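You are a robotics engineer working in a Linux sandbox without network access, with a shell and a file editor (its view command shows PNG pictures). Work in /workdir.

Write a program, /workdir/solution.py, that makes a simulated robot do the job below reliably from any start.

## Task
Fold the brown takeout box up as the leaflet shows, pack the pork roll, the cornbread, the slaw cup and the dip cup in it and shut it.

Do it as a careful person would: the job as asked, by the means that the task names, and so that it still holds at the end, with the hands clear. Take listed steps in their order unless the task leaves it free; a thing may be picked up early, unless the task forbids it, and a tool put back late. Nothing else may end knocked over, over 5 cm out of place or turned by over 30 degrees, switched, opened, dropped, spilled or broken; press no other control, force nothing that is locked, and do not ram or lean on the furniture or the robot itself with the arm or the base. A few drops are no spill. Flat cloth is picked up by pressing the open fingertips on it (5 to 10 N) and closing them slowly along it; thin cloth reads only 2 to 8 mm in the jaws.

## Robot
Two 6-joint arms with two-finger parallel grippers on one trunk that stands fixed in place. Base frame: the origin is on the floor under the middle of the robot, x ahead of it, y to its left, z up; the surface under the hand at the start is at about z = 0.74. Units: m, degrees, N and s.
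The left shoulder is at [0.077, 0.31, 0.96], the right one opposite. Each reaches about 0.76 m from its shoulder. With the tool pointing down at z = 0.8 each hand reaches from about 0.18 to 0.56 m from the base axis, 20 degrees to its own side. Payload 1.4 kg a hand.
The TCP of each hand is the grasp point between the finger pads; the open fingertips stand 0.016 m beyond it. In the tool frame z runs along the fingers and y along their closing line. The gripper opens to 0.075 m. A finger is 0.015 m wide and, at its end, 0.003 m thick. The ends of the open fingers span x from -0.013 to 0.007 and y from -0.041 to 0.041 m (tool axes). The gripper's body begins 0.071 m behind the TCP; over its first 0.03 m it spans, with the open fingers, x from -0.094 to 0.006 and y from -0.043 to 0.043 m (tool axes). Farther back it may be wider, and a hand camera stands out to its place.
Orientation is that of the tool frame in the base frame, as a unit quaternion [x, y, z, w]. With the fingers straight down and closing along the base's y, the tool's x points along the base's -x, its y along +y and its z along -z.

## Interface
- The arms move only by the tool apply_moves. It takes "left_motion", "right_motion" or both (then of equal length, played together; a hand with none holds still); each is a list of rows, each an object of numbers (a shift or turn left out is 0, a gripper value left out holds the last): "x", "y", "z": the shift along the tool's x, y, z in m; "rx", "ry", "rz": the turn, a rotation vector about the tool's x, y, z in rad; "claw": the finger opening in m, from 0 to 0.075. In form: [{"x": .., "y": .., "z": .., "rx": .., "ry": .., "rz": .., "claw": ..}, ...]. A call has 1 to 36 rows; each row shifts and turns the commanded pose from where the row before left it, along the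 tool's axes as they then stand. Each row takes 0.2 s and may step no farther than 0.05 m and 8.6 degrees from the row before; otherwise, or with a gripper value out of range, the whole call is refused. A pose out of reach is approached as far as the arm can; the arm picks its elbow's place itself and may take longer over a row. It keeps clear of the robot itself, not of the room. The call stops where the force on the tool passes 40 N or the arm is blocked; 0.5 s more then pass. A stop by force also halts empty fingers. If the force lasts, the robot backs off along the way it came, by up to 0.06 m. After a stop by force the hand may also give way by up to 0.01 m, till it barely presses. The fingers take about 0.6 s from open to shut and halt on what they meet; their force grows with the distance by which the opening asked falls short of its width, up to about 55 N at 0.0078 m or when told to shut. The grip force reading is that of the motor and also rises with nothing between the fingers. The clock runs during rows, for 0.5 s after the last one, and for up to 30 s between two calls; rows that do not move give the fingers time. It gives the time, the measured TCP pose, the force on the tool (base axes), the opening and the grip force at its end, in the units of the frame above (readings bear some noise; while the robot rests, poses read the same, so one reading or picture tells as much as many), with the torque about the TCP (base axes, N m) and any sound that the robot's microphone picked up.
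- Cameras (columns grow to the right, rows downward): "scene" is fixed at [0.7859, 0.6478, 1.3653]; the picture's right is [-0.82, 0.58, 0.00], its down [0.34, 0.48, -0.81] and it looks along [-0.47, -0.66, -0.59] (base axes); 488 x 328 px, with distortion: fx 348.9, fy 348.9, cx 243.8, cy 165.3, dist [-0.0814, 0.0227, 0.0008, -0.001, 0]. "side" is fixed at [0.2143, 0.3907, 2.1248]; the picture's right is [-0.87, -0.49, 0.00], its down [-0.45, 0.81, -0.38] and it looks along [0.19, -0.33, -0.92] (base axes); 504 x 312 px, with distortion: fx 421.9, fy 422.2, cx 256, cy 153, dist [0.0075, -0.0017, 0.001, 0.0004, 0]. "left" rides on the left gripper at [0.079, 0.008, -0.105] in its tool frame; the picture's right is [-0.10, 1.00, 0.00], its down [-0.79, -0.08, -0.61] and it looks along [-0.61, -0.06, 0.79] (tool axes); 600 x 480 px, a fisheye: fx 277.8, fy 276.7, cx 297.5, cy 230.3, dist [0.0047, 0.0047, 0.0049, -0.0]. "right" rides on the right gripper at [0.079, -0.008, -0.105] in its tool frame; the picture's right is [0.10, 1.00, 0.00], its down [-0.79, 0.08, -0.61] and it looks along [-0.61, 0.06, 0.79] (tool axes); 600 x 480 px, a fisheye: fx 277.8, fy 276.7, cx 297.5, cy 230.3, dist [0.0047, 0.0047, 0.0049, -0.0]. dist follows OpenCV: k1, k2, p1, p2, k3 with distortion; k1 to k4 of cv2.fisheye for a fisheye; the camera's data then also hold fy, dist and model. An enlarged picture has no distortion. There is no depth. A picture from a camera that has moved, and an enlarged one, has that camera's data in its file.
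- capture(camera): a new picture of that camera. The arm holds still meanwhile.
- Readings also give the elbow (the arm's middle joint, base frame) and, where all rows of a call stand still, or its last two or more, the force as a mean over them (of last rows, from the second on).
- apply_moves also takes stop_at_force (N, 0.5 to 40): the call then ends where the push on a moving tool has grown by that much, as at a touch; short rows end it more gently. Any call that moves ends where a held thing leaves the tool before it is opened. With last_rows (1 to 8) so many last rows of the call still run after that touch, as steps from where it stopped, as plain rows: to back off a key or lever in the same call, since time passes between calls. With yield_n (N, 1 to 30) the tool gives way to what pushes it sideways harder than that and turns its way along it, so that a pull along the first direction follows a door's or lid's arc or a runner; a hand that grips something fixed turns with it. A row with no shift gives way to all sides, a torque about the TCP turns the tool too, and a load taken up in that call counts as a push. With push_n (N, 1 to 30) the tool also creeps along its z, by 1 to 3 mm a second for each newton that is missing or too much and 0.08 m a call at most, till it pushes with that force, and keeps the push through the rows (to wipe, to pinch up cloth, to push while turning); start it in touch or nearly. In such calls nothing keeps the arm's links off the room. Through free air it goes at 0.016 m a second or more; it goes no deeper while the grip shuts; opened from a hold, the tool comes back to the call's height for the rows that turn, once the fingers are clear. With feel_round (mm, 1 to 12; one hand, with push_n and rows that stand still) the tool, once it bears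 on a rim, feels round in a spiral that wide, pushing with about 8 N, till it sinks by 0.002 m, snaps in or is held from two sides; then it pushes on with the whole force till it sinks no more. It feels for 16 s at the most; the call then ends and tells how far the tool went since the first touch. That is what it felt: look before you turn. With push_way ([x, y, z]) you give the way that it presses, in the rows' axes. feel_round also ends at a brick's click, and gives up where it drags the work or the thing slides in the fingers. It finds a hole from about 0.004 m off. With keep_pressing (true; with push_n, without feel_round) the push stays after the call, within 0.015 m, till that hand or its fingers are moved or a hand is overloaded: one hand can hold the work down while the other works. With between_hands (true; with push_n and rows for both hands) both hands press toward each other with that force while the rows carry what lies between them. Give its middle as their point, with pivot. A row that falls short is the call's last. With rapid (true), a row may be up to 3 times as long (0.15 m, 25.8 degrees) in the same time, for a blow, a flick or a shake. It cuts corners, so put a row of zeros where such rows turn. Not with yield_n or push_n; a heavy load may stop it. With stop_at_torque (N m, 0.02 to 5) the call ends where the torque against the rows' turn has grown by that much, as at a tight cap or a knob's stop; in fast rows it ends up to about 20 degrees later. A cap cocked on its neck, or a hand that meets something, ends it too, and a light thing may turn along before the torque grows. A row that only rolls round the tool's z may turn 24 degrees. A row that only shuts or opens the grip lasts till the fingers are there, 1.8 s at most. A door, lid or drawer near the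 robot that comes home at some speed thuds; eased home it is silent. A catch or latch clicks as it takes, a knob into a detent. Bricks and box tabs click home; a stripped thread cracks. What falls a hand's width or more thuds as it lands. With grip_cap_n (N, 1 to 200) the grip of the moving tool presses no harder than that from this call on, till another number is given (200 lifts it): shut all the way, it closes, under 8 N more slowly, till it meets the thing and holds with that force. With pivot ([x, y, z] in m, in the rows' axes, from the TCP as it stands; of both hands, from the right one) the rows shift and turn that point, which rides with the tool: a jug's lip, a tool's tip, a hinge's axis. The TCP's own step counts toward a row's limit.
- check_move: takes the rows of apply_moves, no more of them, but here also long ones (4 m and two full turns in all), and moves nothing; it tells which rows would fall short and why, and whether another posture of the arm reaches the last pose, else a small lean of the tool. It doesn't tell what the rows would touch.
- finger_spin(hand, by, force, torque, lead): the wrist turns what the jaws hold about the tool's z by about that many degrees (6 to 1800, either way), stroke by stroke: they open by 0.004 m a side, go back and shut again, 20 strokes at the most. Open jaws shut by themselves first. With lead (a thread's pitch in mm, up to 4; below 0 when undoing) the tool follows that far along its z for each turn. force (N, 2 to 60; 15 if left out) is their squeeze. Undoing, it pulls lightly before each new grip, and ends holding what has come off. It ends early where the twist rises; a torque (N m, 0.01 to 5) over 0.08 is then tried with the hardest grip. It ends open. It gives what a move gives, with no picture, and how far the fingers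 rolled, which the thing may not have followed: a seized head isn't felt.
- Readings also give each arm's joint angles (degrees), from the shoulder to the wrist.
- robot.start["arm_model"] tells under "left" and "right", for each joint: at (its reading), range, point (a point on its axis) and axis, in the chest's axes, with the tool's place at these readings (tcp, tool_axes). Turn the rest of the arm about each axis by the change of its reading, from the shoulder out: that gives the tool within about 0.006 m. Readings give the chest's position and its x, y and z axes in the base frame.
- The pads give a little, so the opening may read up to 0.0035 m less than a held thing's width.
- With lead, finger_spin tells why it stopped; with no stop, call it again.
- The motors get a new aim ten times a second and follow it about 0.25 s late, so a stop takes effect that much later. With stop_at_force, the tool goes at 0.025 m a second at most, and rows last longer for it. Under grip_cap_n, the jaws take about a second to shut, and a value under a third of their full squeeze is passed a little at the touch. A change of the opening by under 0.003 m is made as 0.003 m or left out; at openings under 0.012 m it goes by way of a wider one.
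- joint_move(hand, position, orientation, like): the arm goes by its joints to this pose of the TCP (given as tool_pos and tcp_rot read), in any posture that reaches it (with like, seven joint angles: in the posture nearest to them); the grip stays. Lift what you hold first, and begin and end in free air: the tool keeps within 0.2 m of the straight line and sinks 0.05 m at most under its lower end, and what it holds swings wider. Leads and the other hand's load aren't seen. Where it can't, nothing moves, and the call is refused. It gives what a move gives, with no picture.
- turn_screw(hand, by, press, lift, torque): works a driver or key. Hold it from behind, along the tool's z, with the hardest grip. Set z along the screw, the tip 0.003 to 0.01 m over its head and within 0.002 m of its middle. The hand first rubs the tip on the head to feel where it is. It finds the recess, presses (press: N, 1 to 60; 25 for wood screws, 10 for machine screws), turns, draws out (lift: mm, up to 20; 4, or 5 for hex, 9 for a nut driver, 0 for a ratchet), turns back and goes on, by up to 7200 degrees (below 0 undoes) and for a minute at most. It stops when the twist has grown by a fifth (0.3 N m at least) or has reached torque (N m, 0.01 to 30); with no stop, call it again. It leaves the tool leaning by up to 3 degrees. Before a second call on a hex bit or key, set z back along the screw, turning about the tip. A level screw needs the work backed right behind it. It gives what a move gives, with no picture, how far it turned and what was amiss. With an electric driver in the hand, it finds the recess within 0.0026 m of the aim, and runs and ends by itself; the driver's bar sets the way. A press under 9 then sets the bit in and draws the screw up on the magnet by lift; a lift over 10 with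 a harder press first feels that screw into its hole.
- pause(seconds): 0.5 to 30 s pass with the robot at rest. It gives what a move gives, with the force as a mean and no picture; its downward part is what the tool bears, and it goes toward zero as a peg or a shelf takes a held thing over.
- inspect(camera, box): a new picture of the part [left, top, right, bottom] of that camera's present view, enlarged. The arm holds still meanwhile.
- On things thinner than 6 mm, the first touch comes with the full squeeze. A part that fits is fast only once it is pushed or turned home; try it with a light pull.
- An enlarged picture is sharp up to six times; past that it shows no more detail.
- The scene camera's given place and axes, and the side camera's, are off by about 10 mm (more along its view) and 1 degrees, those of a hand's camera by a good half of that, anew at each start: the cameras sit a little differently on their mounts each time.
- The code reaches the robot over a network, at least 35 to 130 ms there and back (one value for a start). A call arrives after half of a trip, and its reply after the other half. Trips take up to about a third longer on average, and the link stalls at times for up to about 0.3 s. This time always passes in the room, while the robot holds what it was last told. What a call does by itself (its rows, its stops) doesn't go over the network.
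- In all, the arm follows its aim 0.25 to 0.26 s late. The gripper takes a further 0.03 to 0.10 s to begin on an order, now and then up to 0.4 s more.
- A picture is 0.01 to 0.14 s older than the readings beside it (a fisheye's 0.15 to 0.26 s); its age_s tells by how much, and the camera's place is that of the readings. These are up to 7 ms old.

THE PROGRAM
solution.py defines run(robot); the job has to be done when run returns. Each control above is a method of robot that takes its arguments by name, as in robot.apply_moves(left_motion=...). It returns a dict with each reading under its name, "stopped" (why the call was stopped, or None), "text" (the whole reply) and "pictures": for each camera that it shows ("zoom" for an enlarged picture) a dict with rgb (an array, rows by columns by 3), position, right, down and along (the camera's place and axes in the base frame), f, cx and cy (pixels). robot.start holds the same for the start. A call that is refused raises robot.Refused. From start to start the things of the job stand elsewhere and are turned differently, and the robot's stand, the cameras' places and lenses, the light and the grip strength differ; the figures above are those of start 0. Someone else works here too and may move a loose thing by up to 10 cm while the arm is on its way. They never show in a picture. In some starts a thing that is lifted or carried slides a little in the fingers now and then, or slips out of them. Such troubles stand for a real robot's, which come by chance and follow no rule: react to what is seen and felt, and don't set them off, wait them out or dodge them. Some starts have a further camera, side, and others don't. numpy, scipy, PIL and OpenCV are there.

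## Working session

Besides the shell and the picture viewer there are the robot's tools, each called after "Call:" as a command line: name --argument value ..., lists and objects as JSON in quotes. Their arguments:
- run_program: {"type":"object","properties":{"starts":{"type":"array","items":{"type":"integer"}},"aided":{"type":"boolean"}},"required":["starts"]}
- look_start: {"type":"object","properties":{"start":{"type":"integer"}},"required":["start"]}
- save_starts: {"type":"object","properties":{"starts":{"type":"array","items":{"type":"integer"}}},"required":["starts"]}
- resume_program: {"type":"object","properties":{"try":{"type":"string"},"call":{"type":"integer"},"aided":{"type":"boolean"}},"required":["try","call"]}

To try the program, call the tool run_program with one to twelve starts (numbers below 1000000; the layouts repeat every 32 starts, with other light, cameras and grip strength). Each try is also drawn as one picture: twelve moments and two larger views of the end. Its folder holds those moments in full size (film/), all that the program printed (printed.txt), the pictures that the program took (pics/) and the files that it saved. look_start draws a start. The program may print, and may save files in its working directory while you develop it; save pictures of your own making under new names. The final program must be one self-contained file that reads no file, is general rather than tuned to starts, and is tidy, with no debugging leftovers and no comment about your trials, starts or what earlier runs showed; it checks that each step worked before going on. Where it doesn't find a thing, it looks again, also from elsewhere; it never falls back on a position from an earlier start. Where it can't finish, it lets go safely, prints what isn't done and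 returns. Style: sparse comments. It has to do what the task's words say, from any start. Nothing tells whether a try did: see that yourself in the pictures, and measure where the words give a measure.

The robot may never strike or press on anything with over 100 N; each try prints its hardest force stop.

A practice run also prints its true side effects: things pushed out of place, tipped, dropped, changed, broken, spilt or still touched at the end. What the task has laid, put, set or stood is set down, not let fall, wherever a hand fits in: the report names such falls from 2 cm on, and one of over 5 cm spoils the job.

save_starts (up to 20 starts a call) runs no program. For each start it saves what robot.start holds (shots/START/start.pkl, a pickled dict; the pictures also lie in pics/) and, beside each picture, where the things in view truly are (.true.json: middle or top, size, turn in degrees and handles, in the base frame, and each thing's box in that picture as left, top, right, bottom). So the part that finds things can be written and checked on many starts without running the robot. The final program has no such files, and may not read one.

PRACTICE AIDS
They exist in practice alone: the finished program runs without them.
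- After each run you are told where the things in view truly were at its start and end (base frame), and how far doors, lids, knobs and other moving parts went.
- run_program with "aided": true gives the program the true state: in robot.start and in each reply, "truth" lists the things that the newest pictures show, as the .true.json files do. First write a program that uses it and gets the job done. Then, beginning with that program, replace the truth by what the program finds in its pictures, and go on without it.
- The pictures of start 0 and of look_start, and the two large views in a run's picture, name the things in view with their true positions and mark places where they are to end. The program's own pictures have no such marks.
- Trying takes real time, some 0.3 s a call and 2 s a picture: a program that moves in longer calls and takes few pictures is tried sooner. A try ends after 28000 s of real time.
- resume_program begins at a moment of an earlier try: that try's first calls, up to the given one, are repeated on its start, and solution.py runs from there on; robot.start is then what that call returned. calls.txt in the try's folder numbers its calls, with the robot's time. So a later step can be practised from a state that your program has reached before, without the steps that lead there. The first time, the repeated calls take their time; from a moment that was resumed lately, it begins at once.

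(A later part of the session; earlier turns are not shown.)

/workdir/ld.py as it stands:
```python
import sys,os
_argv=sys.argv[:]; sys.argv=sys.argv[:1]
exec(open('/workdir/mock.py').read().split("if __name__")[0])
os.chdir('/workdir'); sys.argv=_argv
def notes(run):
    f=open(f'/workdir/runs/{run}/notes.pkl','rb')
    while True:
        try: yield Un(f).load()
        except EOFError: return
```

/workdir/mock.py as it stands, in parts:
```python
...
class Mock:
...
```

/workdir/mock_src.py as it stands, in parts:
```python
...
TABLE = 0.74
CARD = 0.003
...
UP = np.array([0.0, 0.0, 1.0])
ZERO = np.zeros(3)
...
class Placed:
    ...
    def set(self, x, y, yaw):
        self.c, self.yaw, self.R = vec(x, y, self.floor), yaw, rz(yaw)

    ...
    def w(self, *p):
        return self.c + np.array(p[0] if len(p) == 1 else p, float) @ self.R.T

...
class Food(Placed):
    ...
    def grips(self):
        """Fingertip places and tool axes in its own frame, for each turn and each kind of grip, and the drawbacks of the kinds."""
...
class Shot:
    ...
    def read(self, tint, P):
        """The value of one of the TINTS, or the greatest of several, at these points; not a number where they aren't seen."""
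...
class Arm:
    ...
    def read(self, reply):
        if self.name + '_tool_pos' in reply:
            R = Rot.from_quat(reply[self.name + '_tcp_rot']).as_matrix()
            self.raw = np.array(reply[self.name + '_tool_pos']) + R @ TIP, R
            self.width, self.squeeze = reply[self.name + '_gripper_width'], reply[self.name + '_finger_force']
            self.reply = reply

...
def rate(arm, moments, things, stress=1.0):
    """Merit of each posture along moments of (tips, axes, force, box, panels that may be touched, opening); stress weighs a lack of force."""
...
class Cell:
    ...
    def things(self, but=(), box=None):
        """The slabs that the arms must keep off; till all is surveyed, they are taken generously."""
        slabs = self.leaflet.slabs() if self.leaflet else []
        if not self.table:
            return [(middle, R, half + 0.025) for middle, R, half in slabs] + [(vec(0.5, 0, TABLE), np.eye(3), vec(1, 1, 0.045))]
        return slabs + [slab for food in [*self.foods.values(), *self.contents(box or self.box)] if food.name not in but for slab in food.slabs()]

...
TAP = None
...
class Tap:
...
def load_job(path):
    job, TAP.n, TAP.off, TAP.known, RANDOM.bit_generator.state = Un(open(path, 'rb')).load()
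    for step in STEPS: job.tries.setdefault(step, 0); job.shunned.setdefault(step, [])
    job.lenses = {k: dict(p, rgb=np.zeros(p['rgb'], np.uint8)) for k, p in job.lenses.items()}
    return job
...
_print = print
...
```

```bash
cd /workdir && cat > t21.py <<'EOF'
exec(open('ld.py').read())
for lay in (20,2,27):
    m=Mock(lay); TAP=Tap(m); os.chdir('/tmp/mock/%d'%lay)
    ck=[l for l in open('log.txt') if l.startswith('== pack')][0].split()[5]
    LOG=open('/tmp/t20.log','w')
    job=m.job=load_job('ck_%s.pkl'%ck); job.foods={}
    job.box.set(0.4,0.02,job.box.yaw)
    for y in (-0.034,-0.03,-0.027,-0.024):
        out=[]; job.packed={'pork roll':(0,0.053,0)}
        for name,x in (('cornbread',0.057),('slaw cup',-0.057),('dip cup',0)):
            goal=Food(name,*job.box.w(x,y,0)[:2],job.box.yaw,TABLE+CARD)
            tips,Rs,flaws=goal.grips()
            for arm in job.arms:
                P,Q=goal.w(tips).reshape(-1,3),(goal.R@Rs).reshape(-1,3,3)
                sc=rate(arm,[(P+UP*z,Q,ZERO,job.box,(),goal.loose) for z in (0,0.025,0.05)],job.things()).reshape(len(tips),-1)
                tot=sc-flaws; i,k=np.unravel_index(np.argmax(tot),tot.shape)
                out.append('%s %s %.2f(%.2f)'%(name[:4],arm.name[0],tot[i,k],flaws[k]))
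            job.packed[name]=(x,y,0)
        _print(lay,round(job.box.yaw),y,' '.join(out))
EOF
python3 t21.py
```

```text
20 159 -0.034 corn r 0.55(0.45) corn l 0.55(0.45) slaw r 0.55(0.32) slaw l 0.65(0.02) dip  r 0.56(0.02) dip  l 0.56(0.02)
20 159 -0.03 corn r 0.81(0.00) corn l 0.81(0.00) slaw r 0.70(0.12) slaw l 0.70(0.12) dip  r 0.76(0.05) dip  l 0.76(0.05)
20 159 -0.027 corn r 1.00(0.00) corn l 1.00(0.00) slaw r 0.87(0.10) slaw l 0.87(0.10) dip  r 0.91(0.05) dip  l 0.91(0.05)
20 159 -0.024 corn r 1.00(0.00) corn l 1.00(0.00) slaw r 0.83(0.07) slaw l 0.85(0.05) dip  r 0.93(0.07) dip  l 0.93(0.07)
2 164 -0.034 corn r 0.55(0.45) corn l 0.55(0.45) slaw r 0.55(0.32) slaw l 0.65(0.02) dip  r 0.56(0.02) dip  l 0.58(0.00)
2 164 -0.03 corn r 0.81(0.00) corn l 0.81(0.00) slaw r 0.70(0.12) slaw l 0.70(0.12) dip  r 0.76(0.05) dip  l 0.76(0.05)
2 164 -0.027 corn r 1.00(0.00) corn l 1.00(0.00) slaw r 0.87(0.10) slaw l 0.87(0.10) dip  r 0.91(0.05) dip  l 0.91(0.05)
2 164 -0.024 corn r 1.00(0.00) corn l 1.00(0.00) slaw r 0.83(0.07) slaw l 0.85(0.05) dip  r 0.93(0.07) dip  l 0.93(0.07)
27 159 -0.034 corn r 0.55(0.45) corn l 0.55(0.45) slaw r 0.55(0.32) slaw l 0.65(0.02) dip  r 0.56(0.02) dip  l 0.56(0.02)
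27 159 -0.03 corn r 0.81(0.00) corn l 0.81(0.00) slaw r 0.70(0.12) slaw l 0.70(0.12) dip  r 0.76(0.05) dip  l 0.76(0.05)
27 159 -0.027 corn r 1.00(0.00) corn l 1.00(0.00) slaw r 0.87(0.10) slaw l 0.87(0.10) dip  r 0.91(0.05) dip  l 0.91(0.05)
27 159 -0.024 corn r 1.00(0.00) corn l 1.00(0.00) slaw r 0.83(0.07) slaw l 0.85(0.05) dip  r 0.93(0.07) dip  l 0.93(0.07)
```

```bash
cd /workdir && sed -i 's/-0\.034)/-0.026)/g' src/h_job.py && grep -n "0.026" src/h_job.py && ./build.py dev "OVERRIDE = False
TRIES = 4
TROUBLES = 10
HALT = lambda job, step: TAP.t > 1750"; rm -rf src_098; cp -r src src_098
```

```text
151:            spots = [((taken['cornbread'] + taken['slaw cup']) / 2, -0.026)]
153:            spots = [(x, -0.026) for x in (-0.057, 0.057) if x * taken.get('cornbread', 0) <= 0]
2943 lines
```

Call:
run_program --starts '[32,35,38,39,42,45,47,48,52,57,60,61]' --aided true

```text
start 32: the program ran to its end; ended at 1740 s after 1232 calls; force stops 0; side effects: none; picture: runs/098_start32/film.png
truly, at the start (base frame, m): brown takeout box middle [0.413, -0.205, 0.741], turned 112.0 degrees; pork roll middle [0.568, 0.06, 0.759], turned 72.0 degrees; brown takeout box inside top [0.411, -0.205, 0.743], turned 112.0 degrees; cornbread middle [0.741, 0.09, 0.757], turned 101.0 degrees; slaw cup middle [0.68, -0.028, 0.76], turned 83.0 degrees; dip cup middle [0.636, 0.201, 0.756], turned 179.0 degrees; brown takeout box right back ear middle [0.256, -0.13, 0.741], turned to 0.0 degrees (shut 90.0, open 0.0); brown takeout box right side middle [0.364, -0.086, 0.741], turned to 0.0 degrees (shut 90.0, open 0.0); brown takeout box back wall middle [0.303, -0.249, 0.741], turned to -0.0 degrees (shut 90.0, open 0.0); brown takeout box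 right lid wing middle [0.151, -0.184, 0.741], turned to 0.0 degrees (shut 90.0, open 0.0); brown takeout box lid middle [0.198, -0.292, 0.741], turned to 0.0 degrees (shut 90.0, open 0.0); brown takeout box right front ear middle [0.473, -0.042, 0.741], turned to -0.0 degrees (shut 90.0, open 0.0); brown takeout box front wall middle [0.522, -0.16, 0.741], turned to -0.0 degrees (shut 90.0, open 0.0); brown takeout box left back ear middle [0.352, -0.368, 0.741], turned to 0.0 degrees (shut 90.0, open 0.0); brown takeout box left side middle [0.461, -0.324, 0.741], turned to 0.0 degrees (shut 90.0, open 0.0); brown takeout box wall top middle [0.55, -0.149, 0.741], turned to -0.0 degrees (shut 90.0, open 0.0)
truly, at the end (base frame, m): brown takeout box middle [0.48, -0.011, 0.741], turned 158.0 degrees; pork roll middle [0.462, -0.065, 0.762], turned 158.0 degrees; brown takeout box inside top [0.479, -0.013, 0.743], turned 158.0 degrees; cornbread middle [0.439, 0.031, 0.76], turned 69.0 degrees; slaw cup middle [0.543, -0.011, 0.763], turned 77.0 degrees; dip cup middle [0.493, 0.01, 0.759], turned 172.0 degrees; brown takeout box right back ear middle [0.38, -0.067, 0.768], turned to 89.5 degrees (shut 90.0, open 0.0); brown takeout box back wall middle [0.446, -0.097, 0.768], turned to 87.7 degrees (shut 90.0, open 0.0); brown takeout box right front ear middle [0.445, 0.098, 0.768], turned to 89.6 degrees (shut 90.0, open 0.0); brown takeout box right side middle [0.385, 0.026, 0.768], turned to 89.7 degrees (shut 90.0, open 0.0); brown takeout box right lid wing middle [0.39, 0.02, 0.771], turned to 94.1 degrees (shut 90.0, open 0.0); brown takeout box left back ear middle [0.515, -0.12, 0.768], turned to 89.6 degrees (shut 90.0, open 0.0); brown takeout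 box wall top middle [0.513, 0.071, 0.795], turned to 81.9 degrees (shut 90.0, open 0.0); brown takeout box lid middle [0.477, -0.018, 0.792], turned to 94.0 degrees (shut 90.0, open 0.0); brown takeout box front wall middle [0.514, 0.074, 0.768], turned to 89.6 degrees (shut 90.0, open 0.0); brown takeout box inner wall middle [0.511, 0.068, 0.769], turned to 97.8 degrees (shut 90.0, open 0.0)
truly, parts that move: brown takeout box right back ear turns from 90 (shut) to 0 (open) degrees: 0 at the start, -70.9 to 156.9 on the way, 89.5 at the end; brown takeout box right side turns from 90 (shut) to 0 (open) degrees: 0 at the start, 0 to 158.9 on the way, 89.7 at the end; brown takeout box back wall turns from 90 (shut) to 0 (open) degrees: -0 at the start, -1.6 to 90.5 on the way, 87.7 at the end; brown takeout box right lid wing turns from 90 (shut) to 0 (open) degrees: 0 at the start, 0 to 168.5 on the way, 94.1 at the end; brown takeout box lid turns from 90 (shut) to 0 (open) degrees: 0 at the start, -1.4 to 94 on the way, 94 at the end; brown takeout box right front ear turns from 90 (shut) to 0 (open) degrees: -0 at the start, -71 to 161.1 on the way, 89.6 at the end; brown takeout box front wall turns from 90 (shut) to 0 (open) degrees: -0 at the start, -1 to 91.2 on the way, 89.6 at the end; brown takeout box left back ear turns from 90 (shut) to 0 (open) degrees: 0 at the start, -42.3 to 153.1 on the way, 89.6 at the end
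Trouble at the step "near": the left arm was held up (stopped in row 2 (left hand): the arm was blocked (hand on something outside); the commanded pose is now the measured one)
Trouble at the step "far wing": the fingers have slipped over the edge of the far wing panel

start 35: the program ran to its end; ended at 1697 s after 1139 calls; force stops 0; side effects: none; picture: runs/098_start35/film.png
truly, at the start (base frame, m): brown takeout box middle [0.316, -0.149, 0.741], turned 138.0 degrees; pork roll middle [0.512, 0.174, 0.759], turned -158.0 degrees; brown takeout box inside top [0.315, -0.15, 0.743], turned 138.0 degrees; cornbread middle [0.569, 0.09, 0.757], turned -64.0 degrees; slaw cup middle [0.705, 0.152, 0.76], turned -165.0 degrees; dip cup middle [0.59, -0.09, 0.756], turned -138.0 degrees; brown takeout box front wall middle [0.395, -0.061, 0.741], turned to -0.0 degrees (shut 90.0, open 0.0); brown takeout box right side middle [0.221, -0.063, 0.741], turned to 0.0 degrees (shut 90.0, open 0.0); brown takeout box wall top middle [0.415, -0.039, 0.741], turned to -0.0 degrees (shut 90.0, open 0.0); brown takeout box back wall middle [0.236, -0.236, 0.741], turned to -0.0 degrees (shut 90.0, open 0.0); brown takeout box left side middle [0.411, -0.235, 0.741], turned to 0.0 degrees (shut 90.0, open 0.0); brown takeout box right front ear middle [0.3, 0.024, 0.741], turned to -0.0 degrees (shut 90.0, open 0.0); brown takeout box inner wall middle [0.435, -0.017, 0.741], turned to -0.0 degrees (shut 90.0, open 0.0); brown takeout box right back ear middle [0.142, -0.15, 0.741], turned to 0.0 degrees (shut 90.0, open 0.0); brown takeout box left front ear middle [0.49, -0.147, 0.741], turned to -0.0 degrees (shut 90.0, open 0.0); brown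 takeout box left back ear middle [0.332, -0.322, 0.741], turned to 0.0 degrees (shut 90.0, open 0.0)
truly, at the end (base frame, m): brown takeout box middle [0.483, 0.077, 0.741], turned 152.0 degrees; pork roll middle [0.46, 0.022, 0.762], turned 151.0 degrees; brown takeout box inside top [0.483, 0.075, 0.743], turned 152.0 degrees; cornbread middle [0.547, 0.068, 0.76], turned -30.0 degrees; slaw cup middle [0.441, 0.122, 0.763], turned -177.0 degrees; dip cup middle [0.493, 0.091, 0.759], turned -159.0 degrees; brown takeout box right front ear middle [0.46, 0.188, 0.768], turned to 89.6 degrees (shut 90.0, open 0.0); brown takeout box right side middle [0.393, 0.124, 0.768], turned to 89.7 degrees (shut 90.0, open 0.0); brown takeout box right lid wing middle [0.396, 0.117, 0.77], turned to 93.0 degrees (shut 90.0, open 0.0); brown takeout box back wall middle [0.44, -0.005, 0.768], turned to 87.8 degrees (shut 90.0, open 0.0); brown takeout box right back ear middle [0.378, 0.032, 0.768], turned to 89.8 degrees (shut 90.0, open 0.0); brown takeout box left back ear middle [0.506, -0.035, 0.768], turned to 89.7 degrees (shut 90.0, open 0.0); brown takeout box wall top middle [0.524, 0.155, 0.795], turned to 80.8 degrees (shut 90.0, open 0.0); brown takeout box inner wall middle [0.523, 0.152, 0.77], turned to 98.4 degrees (shut 90.0, open 0.0); brown takeout box front wall middle [0.526, 0.158, 0.768], turned to 89.5 degrees (shut 90.0, open 0.0); brown takeout box lid flap middle [0.521, 0.148, 0.766], turned to 85.4 degrees (shut 90.0, open 0.0)
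truly, parts that move: brown takeout box front wall turns from 90 (shut) to 0 (open) degrees: -0 at the start, -1 to 90.7 on the way, 89.5 at the end; brown takeout box right side turns from 90 (shut) to 0 (open) degrees: 0 at the start, 0 to 158.4 on the way, 89.7 at the end; brown takeout box wall top turns from 90 (shut) to 0 (open) degrees: -0 at the start, -0.1 to 97.6 on the way, 80.8 at the end; brown takeout box back wall turns from 90 (shut) to 0 (open) degrees: -0 at the start, -0.4 to 90.5 on the way, 87.8 at the end; brown takeout box left side turns from 90 (shut) to 0 (open) degrees: 0 at the start, 0 to 151.5 on the way, 89.7 at the end; brown takeout box right front ear turns from 90 (shut) to 0 (open) degrees: -0 at the start, -67 to 161 on the way, 89.6 at the end; brown takeout box inner wall turns from 90 (shut) to 0 (open) degrees: -0 at the start, -0.2 to 108.3 on the way, 98.4 at the end; brown takeout box right back ear turns from 90 (shut) to 0 (open) degrees: 0 at the start, -66.9 to 144.3 on the way, 89.8 at the end
Trouble at the step "far front ear": the far front ear panel is stuck
Trouble at the step "near wing": the left arm was held up (stopped in row 2 (left hand): the arm was blocked (hand on something outside); the commanded pose is now the measured one)

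start 38: the program ran to its end; ended at 1267 s after 898 calls; force stops 0; side effects: none; picture: runs/098_start38/film.png
truly, at the start (base frame, m): brown takeout box middle [0.343, -0.094, 0.741], turned 159.0 degrees; pork roll middle [0.667, 0.291, 0.759], turned -144.0 degrees; brown takeout box inside top [0.343, -0.096, 0.743], turned 159.0 degrees; cornbread middle [0.629, 0.144, 0.757], turned 48.0 degrees; slaw cup middle [0.703, -0.032, 0.76], turned 156.0 degrees; dip cup middle [0.538, 0.196, 0.756], turned -148.0 degrees; brown takeout box inner wall middle [0.408, 0.071, 0.741], turned to -0.0 degrees (shut 90.0, open 0.0); brown takeout box right front ear middle [0.266, 0.062, 0.741], turned to -0.0 degrees (shut 90.0, open 0.0); brown takeout box wall top middle [0.397, 0.044, 0.741], turned to -0.0 degrees (shut 90.0, open 0.0); brown takeout box right side middle [0.224, -0.048, 0.741], turned to 0.0 degrees (shut 90.0, open 0.0); brown takeout box front wall middle [0.386, 0.016, 0.741], turned to -0.0 degrees (shut 90.0, open 0.0); brown takeout box right back ear middle [0.181, -0.157, 0.741], turned to 0.0 degrees (shut 90.0, open 0.0); brown takeout box back wall middle [0.3, -0.204, 0.741], turned to -0.0 degrees (shut 90.0, open 0.0); brown takeout box left side middle [0.463, -0.141, 0.741], turned to 0.0 degrees (shut 90.0, open 0.0); brown takeout box right lid wing middle [0.148, -0.27, 0.741], turned to 0.0 degrees (shut 90.0, open 0.0); brown takeout box left back ear middle [0.42, -0.25, 0.741], turned to 0.0 degrees (shut 90.0, open 0.0)
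truly, at the end (base frame, m): brown takeout box middle [0.414, 0.013, 0.741], turned 135.0 degrees; pork roll middle [0.378, -0.027, 0.762], turned 134.0 degrees; brown takeout box inside top [0.413, 0.012, 0.743], turned 135.0 degrees; cornbread middle [0.473, -0.01, 0.76], turned -45.0 degrees; slaw cup middle [0.703, -0.032, 0.76], turned 156.0 degrees; dip cup middle [0.528, 0.246, 0.756], turned -149.0 degrees; brown takeout box left back ear middle [0.402, -0.103, 0.769], turned to 85.2 degrees (shut 90.0, open 0.0); brown takeout box left lid wing middle [0.333, -0.237, 0.742], turned to 0.2 degrees (shut 90.0, open 0.0); brown takeout box left side middle [0.486, -0.059, 0.768], turned to 88.9 degrees (shut 90.0, open 0.0); brown takeout box back wall middle [0.331, -0.071, 0.741], turned to 0.0 degrees (shut 90.0, open 0.0); brown takeout box right side middle [0.342, 0.084, 0.768], turned to 90.0 degrees (shut 90.0, open 0.0); brown takeout box right front ear middle [0.425, 0.127, 0.768], turned to 89.6 degrees (shut 90.0, open 0.0); brown takeout box lid middle [0.251, -0.152, 0.741], turned to -0.0 degrees (shut 90.0, open 0.0); brown takeout box wall top middle [0.476, 0.076, 0.795], turned to 81.2 degrees (shut 90.0, open 0.0); brown takeout box right back ear middle [0.301, 0.001, 0.768], turned to 91.4 degrees (shut 90.0, open 0.0); brown takeout box inner wall middle [0.473, 0.073, 0.769], turned to 97.9 degrees (shut 90.0, open 0.0)
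truly, parts that move: brown takeout box inner wall turns from 90 (shut) to 0 (open) degrees: -0 at the start, -0.3 to 109.7 on the way, 97.9 at the end; brown takeout box right front ear turns from 90 (shut) to 0 (open) degrees: -0 at the start, -73.6 to 165 on the way, 89.6 at the end; brown takeout box wall top turns from 90 (shut) to 0 (open) degrees: -0 at the start, -0 to 97.3 on the way, 81.2 at the end; brown takeout box right side turns from 90 (shut) to 0 (open) degrees: 0 at the start, 0 to 159.8 on the way, 90 at the end; brown takeout box front wall turns from 90 (shut) to 0 (open) degrees: -0 at the start, -0.9 to 90.7 on the way, 89.5 at the end; brown takeout box right back ear turns from 90 (shut) to 0 (open) degrees: 0 at the start, -73.6 to 162.4 on the way, 91.4 at the end; brown takeout box back wall turns from 90 (shut) to 0 (open) degrees: -0 at the start, -0.5 to 0.3 on the way, 0 at the end; brown takeout box left side turns from 90 (shut) to 0 (open) degrees: 0 at the start, 0 to 156.9 on the way, 88.9 at the end
Trouble at the step "pack": the hands can't get at the slaw cup
Trouble at the step "pack": the hands can't get at the slaw cup
Trouble at the step "pack": the hands can't get at the slaw cup
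Trouble at the step "pack": the hands can't get at the slaw cup
Stopped: the step "pack" does not succeed. Not done: pack, far wing, near wing, flap, back, shut.

start 39: the program ran to its end; ended at 855 s after 505 calls; force stops 0; side effects: none; picture: runs/098_start39/film.png
truly, at the start (base frame, m): brown takeout box middle [0.324, -0.173, 0.741], turned 143.0 degrees; pork roll middle [0.688, -0.054, 0.759], turned -154.0 degrees; brown takeout box inside top [0.323, -0.175, 0.743], turned 143.0 degrees; cornbread middle [0.564, 0.089, 0.757], turned 116.0 degrees; slaw cup middle [0.557, -0.166, 0.76], turned 140.0 degrees; dip cup middle [0.543, -0.003, 0.756], turned 26.0 degrees; brown takeout box left back ear middle [0.356, -0.344, 0.741], turned to 0.0 degrees (shut 90.0, open 0.0); brown takeout box right front ear middle [0.292, -0.003, 0.741], turned to -0.0 degrees (shut 90.0, open 0.0); brown takeout box left side middle [0.427, -0.25, 0.741], turned to 0.0 degrees (shut 90.0, open 0.0); brown takeout box back wall middle [0.253, -0.268, 0.741], turned to -0.0 degrees (shut 90.0, open 0.0); brown takeout box inner wall middle [0.43, -0.031, 0.741], turned to -0.0 degrees (shut 90.0, open 0.0); brown takeout box wall top middle [0.413, -0.055, 0.741], turned to -0.0 degrees (shut 90.0, open 0.0); brown takeout box front wall middle [0.395, -0.079, 0.741], turned to -0.0 degrees (shut 90.0, open 0.0); brown takeout box left lid wing middle [0.278, -0.432, 0.741], turned to 0.0 degrees (shut 90.0, open 0.0); brown takeout box lid middle [0.186, -0.359, 0.741], turned to 0.0 degrees (shut 90.0, open 0.0); brown takeout box left front ear middle [0.497, -0.156, 0.741], turned to -0.0 degrees (shut 90.0, open 0.0)
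truly, at the end (base frame, m): brown takeout box middle [0.354, -0.111, 0.741], turned 142.0 degrees; pork roll middle [0.688, -0.054, 0.759], turned -154.0 degrees; brown takeout box inside top [0.353, -0.112, 0.743], turned 142.0 degrees; cornbread middle [0.554, 0.178, 0.757], turned 118.0 degrees; slaw cup middle [0.666, 0.189, 0.76], turned 175.0 degrees; dip cup middle [0.588, 0.266, 0.756], turned 56.0 degrees; brown takeout box right front ear middle [0.347, 0.007, 0.772], turned to 86.7 degrees (shut 90.0, open 0.0); brown takeout box inner wall middle [0.462, 0.03, 0.742], turned to -0.1 degrees (shut 90.0, open 0.0); brown takeout box wall top middle [0.444, 0.007, 0.742], turned to 0.1 degrees (shut 90.0, open 0.0); brown takeout box front wall middle [0.426, -0.017, 0.742], turned to 0.2 degrees (shut 90.0, open 0.0); brown takeout box left back ear middle [0.36, -0.229, 0.772], turned to 87.4 degrees (shut 90.0, open 0.0); brown takeout box lid middle [0.213, -0.294, 0.742], turned to -0.0 degrees (shut 90.0, open 0.0); brown takeout box back wall middle [0.282, -0.205, 0.742], turned to 0.0 degrees (shut 90.0, open 0.0); brown takeout box right side middle [0.27, -0.047, 0.768], turned to 80.9 degrees (shut 90.0, open 0.0); brown takeout box left front ear middle [0.47, -0.085, 0.772], turned to 84.4 degrees (shut 90.0, open 0.0); brown takeout box right back ear middle [0.189, -0.128, 0.765], turned to -30.5 degrees (shut 90.0, open 0.0)
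truly, parts that move: brown takeout box left back ear turns from 90 (shut) to 0 (open) degrees: 0 at the start, -66.7 to 155.7 on the way, 87.4 at the end; brown takeout box right front ear turns from 90 (shut) to 0 (open) degrees: -0 at the start, -57 to 155.1 on the way, 86.7 at the end; brown takeout box left side turns from 90 (shut) to 0 (open) degrees: 0 at the start, 0 to 158.1 on the way, 81.4 at the end; brown takeout box back wall turns from 90 (shut) to 0 (open) degrees: -0 at the start, -0.4 to 0.2 on the way, 0 at the end; brown takeout box inner wall turns from 90 (shut) to 0 (open) degrees: -0 at the start, -0.1 to -0 on the way, -0.1 at the end; brown takeout box wall top turns from 90 (shut) to 0 (open) degrees: -0 at the start, -0.1 to 0.1 on the way, 0.1 at the end; brown takeout box front wall turns from 90 (shut) to 0 (open) degrees: -0 at the start, -0 to 0.6 on the way, 0.2 at the end; brown takeout box left lid wing turns from 90 (shut) to 0 (open) degrees: 0 at the start, 0 to 0.1 on the way, 0.1 at the end
Trouble at the step "near back ear": the hands can't get at the near back ear panel together
Trouble at the step "near back ear": the hands can't get at the near back ear panel together
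Trouble at the step "near back ear": the hands can't get at the near back ear panel together
Trouble at the step "near back ear": the hands can't get at the near back ear panel together
Stopped: the step "near back ear" does not succeed. Not done: near back ear, inner, top, pack, far wing, near wing, flap, back, shut.

start 42: the program ran to its end; ended at 1060 s after 602 calls; force stops 0; side effects: none; picture: runs/098_start42/film.png
truly, at the start (base frame, m): brown takeout box middle [0.312, -0.218, 0.741], turned 149.0 degrees; pork roll middle [0.624, 0.074, 0.759], turned -140.0 degrees; brown takeout box inside top [0.311, -0.22, 0.743], turned 149.0 degrees; cornbread middle [0.643, -0.043, 0.757], turned -152.0 degrees; slaw cup middle [0.523, -0.024, 0.76], turned 13.0 degrees; dip cup middle [0.43, 0.037, 0.756], turned -69.0 degrees; brown takeout box right front ear middle [0.262, -0.052, 0.741], turned to -0.0 degrees (shut 90.0, open 0.0); brown takeout box inner wall middle [0.402, -0.066, 0.741], turned to -0.0 degrees (shut 90.0, open 0.0); brown takeout box wall top middle [0.387, -0.091, 0.741], turned to -0.0 degrees (shut 90.0, open 0.0); brown takeout box back wall middle [0.251, -0.32, 0.741], turned to -0.0 degrees (shut 90.0, open 0.0); brown takeout box front wall middle [0.372, -0.117, 0.741], turned to -0.0 degrees (shut 90.0, open 0.0); brown takeout box left side middle [0.422, -0.284, 0.741], turned to 0.0 degrees (shut 90.0, open 0.0); brown takeout box right side middle [0.201, -0.153, 0.741], turned to 0.0 degrees (shut 90.0, open 0.0); brown takeout box left back ear middle [0.362, -0.385, 0.741], turned to 0.0 degrees (shut 90.0, open 0.0); brown takeout box left front ear middle [0.482, -0.183, 0.741],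 turned to -0.0 degrees (shut 90.0, open 0.0); brown takeout box right back ear middle [0.142, -0.254, 0.741], turned to 0.0 degrees (shut 90.0, open 0.0)
truly, at the end (base frame, m): brown takeout box middle [0.378, -0.155, 0.742], turned 136.0 degrees; pork roll middle [0.624, 0.074, 0.759], turned -140.0 degrees; brown takeout box inside top [0.377, -0.156, 0.743], turned 136.0 degrees; cornbread middle [0.687, -0.032, 0.757], turned -151.0 degrees; slaw cup middle [0.547, 0.162, 0.76], turned 28.0 degrees; dip cup middle [0.503, 0.089, 0.756], turned -72.0 degrees; brown takeout box right front ear middle [0.384, -0.039, 0.772], turned to 91.6 degrees (shut 90.0, open 0.0); brown takeout box inner wall middle [0.502, -0.028, 0.742], turned to 0.0 degrees (shut 90.0, open 0.0); brown takeout box wall top middle [0.482, -0.049, 0.742], turned to 0.1 degrees (shut 90.0, open 0.0); brown takeout box front wall middle [0.461, -0.07, 0.742], turned to -0.0 degrees (shut 90.0, open 0.0); brown takeout box right side middle [0.303, -0.081, 0.768], turned to 81.3 degrees (shut 90.0, open 0.0); brown takeout box left back ear middle [0.372, -0.273, 0.774], turned to 89.2 degrees (shut 90.0, open 0.0); brown takeout box lid middle [0.216, -0.32, 0.741], turned to 0.1 degrees (shut 90.0, open 0.0); brown takeout box left front ear middle [0.496, -0.147, 0.774], turned to 89.6 degrees (shut 90.0, open 0.0); brown takeout box back wall middle [0.295, -0.239, 0.742], turned to -0.2 degrees (shut 90.0, open 0.0); brown takeout box left lid wing middle [0.297, -0.405, 0.742], turned to 0.0 degrees (shut 90.0, open 0.0)
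truly, parts that move: brown takeout box right front ear turns from 90 (shut) to 0 (open) degrees: -0 at the start, -53.5 to 162.8 on the way, 91.6 at the end; brown takeout box inner wall turns from 90 (shut) to 0 (open) degrees: -0 at the start, -0.1 to -0 on the way, 0 at the end; brown takeout box wall top turns from 90 (shut) to 0 (open) degrees: -0 at the start, -0 to 0.1 on the way, 0.1 at the end; brown takeout box back wall turns from 90 (shut) to 0 (open) degrees: -0 at the start, -0.7 to 0.1 on the way, -0.2 at the end; brown takeout box front wall turns from 90 (shut) to 0 (open) degrees: -0 at the start, -0 to 0.4 on the way, -0 at the end; brown takeout box left side turns from 90 (shut) to 0 (open) degrees: 0 at the start, 0 to 151.8 on the way, 77 at the end; brown takeout box right side turns from 90 (shut) to 0 (open) degrees: 0 at the start, 0 to 153.8 on the way, 81.3 at the end; brown takeout box left back ear turns from 90 (shut) to 0 (open) degrees: 0 at the start, -45.2 to 159 on the way, 89.2 at the end
Trouble at the step "near back ear": the hands can't get at the near back ear panel together
Trouble at the step "near back ear": the hands can't get at the near back ear panel together
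Trouble at the step "near back ear": the hands can't get at the near back ear panel together
Trouble at the step "near back ear": the hands can't get at the near back ear panel together
Stopped: the step "near back ear" does not succeed. Not done: near back ear, inner, top, pack, far wing, near wing, flap, back, shut.

start 45: the program ran to its end; ended at 1398 s after 923 calls; force stops 3, the hardest at 40 N; side effects: takeout front is still touched; takeout inner is still touched; picture: runs/098_start45/film.png
truly, at the start (base frame, m): brown takeout box middle [0.377, -0.191, 0.741], turned 163.0 degrees; pork roll middle [0.382, 0.208, 0.759], turned -75.0 degrees; brown takeout box inside top [0.376, -0.193, 0.743], turned 163.0 degrees; cornbread middle [0.304, 0.086, 0.757], turned -40.0 degrees; slaw cup middle [0.593, 0.108, 0.76], turned -60.0 degrees; dip cup middle [0.645, 0.248, 0.756], turned 37.0 degrees; brown takeout box right side middle [0.254, -0.153, 0.741], turned to 0.0 degrees (shut 90.0, open 0.0); brown takeout box right front ear middle [0.289, -0.041, 0.741], turned to -0.0 degrees (shut 90.0, open 0.0); brown takeout box front wall middle [0.412, -0.078, 0.741], turned to -0.0 degrees (shut 90.0, open 0.0); brown takeout box wall top middle [0.421, -0.05, 0.741], turned to -0.0 degrees (shut 90.0, open 0.0); brown takeout box right back ear middle [0.22, -0.266, 0.741], turned to 0.0 degrees (shut 90.0, open 0.0); brown takeout box inner wall middle [0.429, -0.022, 0.741], turned to -0.0 degrees (shut 90.0, open 0.0); brown takeout box back wall middle [0.342, -0.304, 0.741], turned to -0.0 degrees (shut 90.0, open 0.0); brown takeout box left side middle [0.499, -0.229, 0.741], turned to 0.0 degrees (shut 90.0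, open 0.0); brown takeout box left front ear middle [0.534, -0.117, 0.741], turned to -0.0 degrees (shut 90.0, open 0.0); brown takeout box left back ear middle [0.464, -0.341, 0.741], turned to 0.0 degrees (shut 90.0, open 0.0)
truly, at the end (base frame, m): brown takeout box middle [0.418, 0.035, 0.866], turned -180.0 degrees; pork roll middle [0.382, 0.208, 0.759], turned -75.0 degrees; brown takeout box inside top [0.418, 0.033, 0.866], turned -180.0 degrees; cornbread middle [0.304, 0.086, 0.757], turned -40.0 degrees; slaw cup middle [0.593, 0.108, 0.76], turned -60.0 degrees; dip cup middle [0.645, 0.248, 0.756], turned 37.0 degrees; brown takeout box inner wall middle [0.418, 0.12, 0.966], turned to 101.5 degrees (shut 90.0, open 0.0); brown takeout box front wall middle [0.418, 0.127, 0.939], turned to 11.8 degrees (shut 90.0, open 0.0); brown takeout box wall top middle [0.418, 0.146, 0.962], turned to 28.1 degrees (shut 90.0, open 0.0); brown takeout box right front ear middle [0.346, 0.092, 0.94], turned to 86.7 degrees (shut 90.0, open 0.0); brown takeout box left front ear middle [0.49, 0.092, 0.939], turned to 87.2 degrees (shut 90.0, open 0.0); brown takeout box right side middle [0.317, 0.019, 0.887], turned to 90.3 degrees (shut 90.0, open 0.0); brown takeout box left side middle [0.519, 0.019, 0.887], turned to 90.6 degrees (shut 90.0, open 0.0); brown takeout box lid middle [0.418, -0.172, 0.77], turned to 12.8 degrees (shut 90.0, open 0.0); brown takeout box right back ear middle [0.346, -0.052, 0.836], turned to 89.9 degrees (shut 90.0, open 0.0); brown takeout box left back ear middle [0.49, -0.053, 0.835], turned to 88.6 degrees (shut 90.0, open 0.0)
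truly, parts that move: brown takeout box right side turns from 90 (shut) to 0 (open) degrees: 0 at the start, 0 to 154.1 on the way, 90.3 at the end; brown takeout box right front ear turns from 90 (shut) to 0 (open) degrees: -0 at the start, -54.2 to 160.8 on the way, 86.7 at the end; brown takeout box front wall turns from 90 (shut) to 0 (open) degrees: -0 at the start, -1.4 to 90.7 on the way, 11.8 at the end; brown takeout box wall top turns from 90 (shut) to 0 (open) degrees: -0 at the start, -2.8 to 97.3 on the way, 28.1 at the end; brown takeout box right back ear turns from 90 (shut) to 0 (open) degrees: 0 at the start, -54.1 to 163.3 on the way, 89.9 at the end; brown takeout box inner wall turns from 90 (shut) to 0 (open) degrees: -0 at the start, -0.6 to 134.9 on the way, 101.5 at the end; brown takeout box back wall turns from 90 (shut) to 0 (open) degrees: -0 at the start, -0.8 to 15.7 on the way, 11 at the end; brown takeout box left side turns from 90 (shut) to 0 (open) degrees: 0 at the start, 0 to 160.5 on the way, 90.6 at the end
Trouble at the step "top": the left arm was held up (stopped in row 1 (left hand): the force on the tool passed its limit at 40 N (the readings are from after the stop); the commanded pose is now the measured one)
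Trouble at the step "top": the box is not to be made out
Trouble at the step "top": the box is not to be made out
Trouble at the step "top": the box is not to be made out
Trouble at the step "top": the box is not to be made out
Trouble at the step "top": the box is not to be made out
Trouble at the step "top": the box is not to be made out
Trouble at the step "top": the box is not to be made out
Trouble at the step "top": the box is not to be made out
Trouble at the step "top": the box is not to be made out
Stopped: the step "top" does not succeed. Not done: top, pack, far wing, near wing, flap, back, shut.

start 47: the program ran to its end; ended at 1689 s after 1173 calls; force stops 2, the hardest at 40 N; side effects: none; picture: runs/098_start47/film.png
truly, at the start (base frame, m): brown takeout box middle [0.315, -0.218, 0.741], turned 129.0 degrees; pork roll middle [0.583, 0.151, 0.759], turned 54.0 degrees; brown takeout box inside top [0.313, -0.219, 0.743], turned 129.0 degrees; cornbread middle [0.45, 0.067, 0.757], turned 61.0 degrees; slaw cup middle [0.541, -0.02, 0.76], turned 138.0 degrees; dip cup middle [0.675, -0.034, 0.756], turned 120.0 degrees; brown takeout box right side middle [0.235, -0.118, 0.741], turned to 0.0 degrees (shut 90.0, open 0.0); brown takeout box front wall middle [0.407, -0.144, 0.741], turned to -0.0 degrees (shut 90.0, open 0.0); brown takeout box right front ear middle [0.327, -0.045, 0.741], turned to -0.0 degrees (shut 90.0, open 0.0); brown takeout box back wall middle [0.222, -0.292, 0.741], turned to -0.0 degrees (shut 90.0, open 0.0); brown takeout box right back ear middle [0.143, -0.191, 0.741], turned to 0.0 degrees (shut 90.0, open 0.0); brown takeout box wall top middle [0.431, -0.126, 0.741], turned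 to -0.0 degrees (shut 90.0, open 0.0); brown takeout box inner wall middle [0.454, -0.108, 0.741], turned to -0.0 degrees (shut 90.0, open 0.0); brown takeout box left side middle [0.394, -0.318, 0.741], turned to 0.0 degrees (shut 90.0, open 0.0); brown takeout box left front ear middle [0.486, -0.245, 0.741], turned to -0.0 degrees (shut 90.0, open 0.0); brown takeout box left back ear middle [0.302, -0.391, 0.741], turned to 0.0 degrees (shut 90.0, open 0.0)
truly, at the end (base frame, m): brown takeout box middle [0.474, 0.047, 0.741], turned 152.0 degrees; pork roll middle [0.443, -0.004, 0.762], turned -29.0 degrees; brown takeout box inside top [0.473, 0.046, 0.743], turned 152.0 degrees; cornbread middle [0.435, 0.096, 0.76], turned -29.0 degrees; slaw cup middle [0.531, 0.043, 0.763], turned 138.0 degrees; dip cup middle [0.488, 0.07, 0.759], turned 169.0 degrees; brown takeout box right front ear middle [0.452, 0.159, 0.768], turned to 89.6 degrees (shut 90.0, open 0.0); brown takeout box back wall middle [0.431, -0.035, 0.768], turned to 87.8 degrees (shut 90.0, open 0.0); brown takeout box right side middle [0.384, 0.095, 0.768], turned to 89.7 degrees (shut 90.0, open 0.0); brown takeout box right lid wing middle [0.387, 0.088, 0.77], turned to 92.7 degrees (shut 90.0, open 0.0); brown takeout box left back ear middle [0.497, -0.065, 0.768], turned to 89.8 degrees (shut 90.0, open 0.0); brown takeout box right back ear middle [0.369, 0.003, 0.768], turned to 89.7 degrees (shut 90.0, open 0.0); brown takeout box lid middle [0.471, 0.041, 0.791], turned to 94.4 degrees (shut 90.0, open 0.0); brown takeout box wall top middle [0.516, 0.125, 0.795], turned to 79.5 degrees (shut 90.0, open 0.0); brown takeout box inner wall middle [0.514, 0.122, 0.77], turned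 to 99.6 degrees (shut 90.0, open 0.0); brown takeout box front wall middle [0.517, 0.128, 0.768], turned to 89.6 degrees (shut 90.0, open 0.0)
truly, parts that move: brown takeout box right side turns from 90 (shut) to 0 (open) degrees: 0 at the start, 0 to 155.3 on the way, 89.7 at the end; brown takeout box front wall turns from 90 (shut) to 0 (open) degrees: -0 at the start, -0.2 to 90.6 on the way, 89.6 at the end; brown takeout box right front ear turns from 90 (shut) to 0 (open) degrees: -0 at the start, -57.3 to 163 on the way, 89.6 at the end; brown takeout box back wall turns from 90 (shut) to 0 (open) degrees: -0 at the start, -0.4 to 90.5 on the way, 87.8 at the end; brown takeout box right back ear turns from 90 (shut) to 0 (open) degrees: 0 at the start, -57.2 to 149.9 on the way, 89.7 at the end; brown takeout box wall top turns from 90 (shut) to 0 (open) degrees: -0 at the start, -0 to 97.2 on the way, 79.5 at the end; brown takeout box inner wall turns from 90 (shut) to 0 (open) degrees: -0 at the start, -0.2 to 109.8 on the way, 99.6 at the end; brown takeout box left side turns from 90 (shut) to 0 (open) degrees: 0 at the start, 0 to 153.5 on the way, 89.7 at the end
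Trouble at the step "far back ear": the right arm was held up (stopped in row 2 (right hand): the force on the tool passed its limit at 40 N (the readings are from after the stop); the commanded pose is now the measured one)

start 48: the program ran to its end; ended at 1238 s after 900 calls; force stops 3, the hardest at 40 N; side effects: none; picture: runs/098_start48/film.png
truly, at the start (base frame, m): brown takeout box middle [0.454, 0.038, 0.741], turned 131.0 degrees; pork roll middle [0.736, 0.022, 0.759], turned 160.0 degrees; brown takeout box inside top [0.453, 0.037, 0.743], turned 131.0 degrees; cornbread middle [0.736, 0.209, 0.757], turned 130.0 degrees; slaw cup middle [0.679, 0.36, 0.76], turned -25.0 degrees; dip cup middle [0.606, 0.253, 0.756], turned -51.0 degrees; brown takeout box lid middle [0.278, -0.113, 0.741], turned to 0.0 degrees (shut 90.0, open 0.0); brown takeout box right lid wing middle [0.199, -0.026, 0.741], turned to 0.0 degrees (shut 90.0, open 0.0); brown takeout box back wall middle [0.364, -0.039, 0.741], turned to -0.0 degrees (shut 90.0, open 0.0); brown takeout box right back ear middle [0.281, 0.058, 0.741], turned to 0.0 degrees (shut 90.0, open 0.0); brown takeout box lid flap middle [0.196, -0.183, 0.741], turned to 0.0 degrees (shut 90.0, open 0.0); brown takeout box right front ear middle [0.46, 0.211, 0.741], turned to -0.0 degrees (shut 90.0, open 0.0); brown takeout box right side middle [0.37, 0.135, 0.741], turned to 0.0 degrees (shut 90.0, open 0.0); brown takeout box left lid wing middle [0.352, -0.204, 0.741], turned to 0.0 degrees (shut 90.0, open 0.0); brown takeout box left back ear middle [0.448, -0.136, 0.741], turned to 0.0 degrees (shut 90.0, open 0.0); brown takeout box left side middle [0.537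, -0.06, 0.741], turned to 0.0 degrees (shut 90.0, open 0.0)
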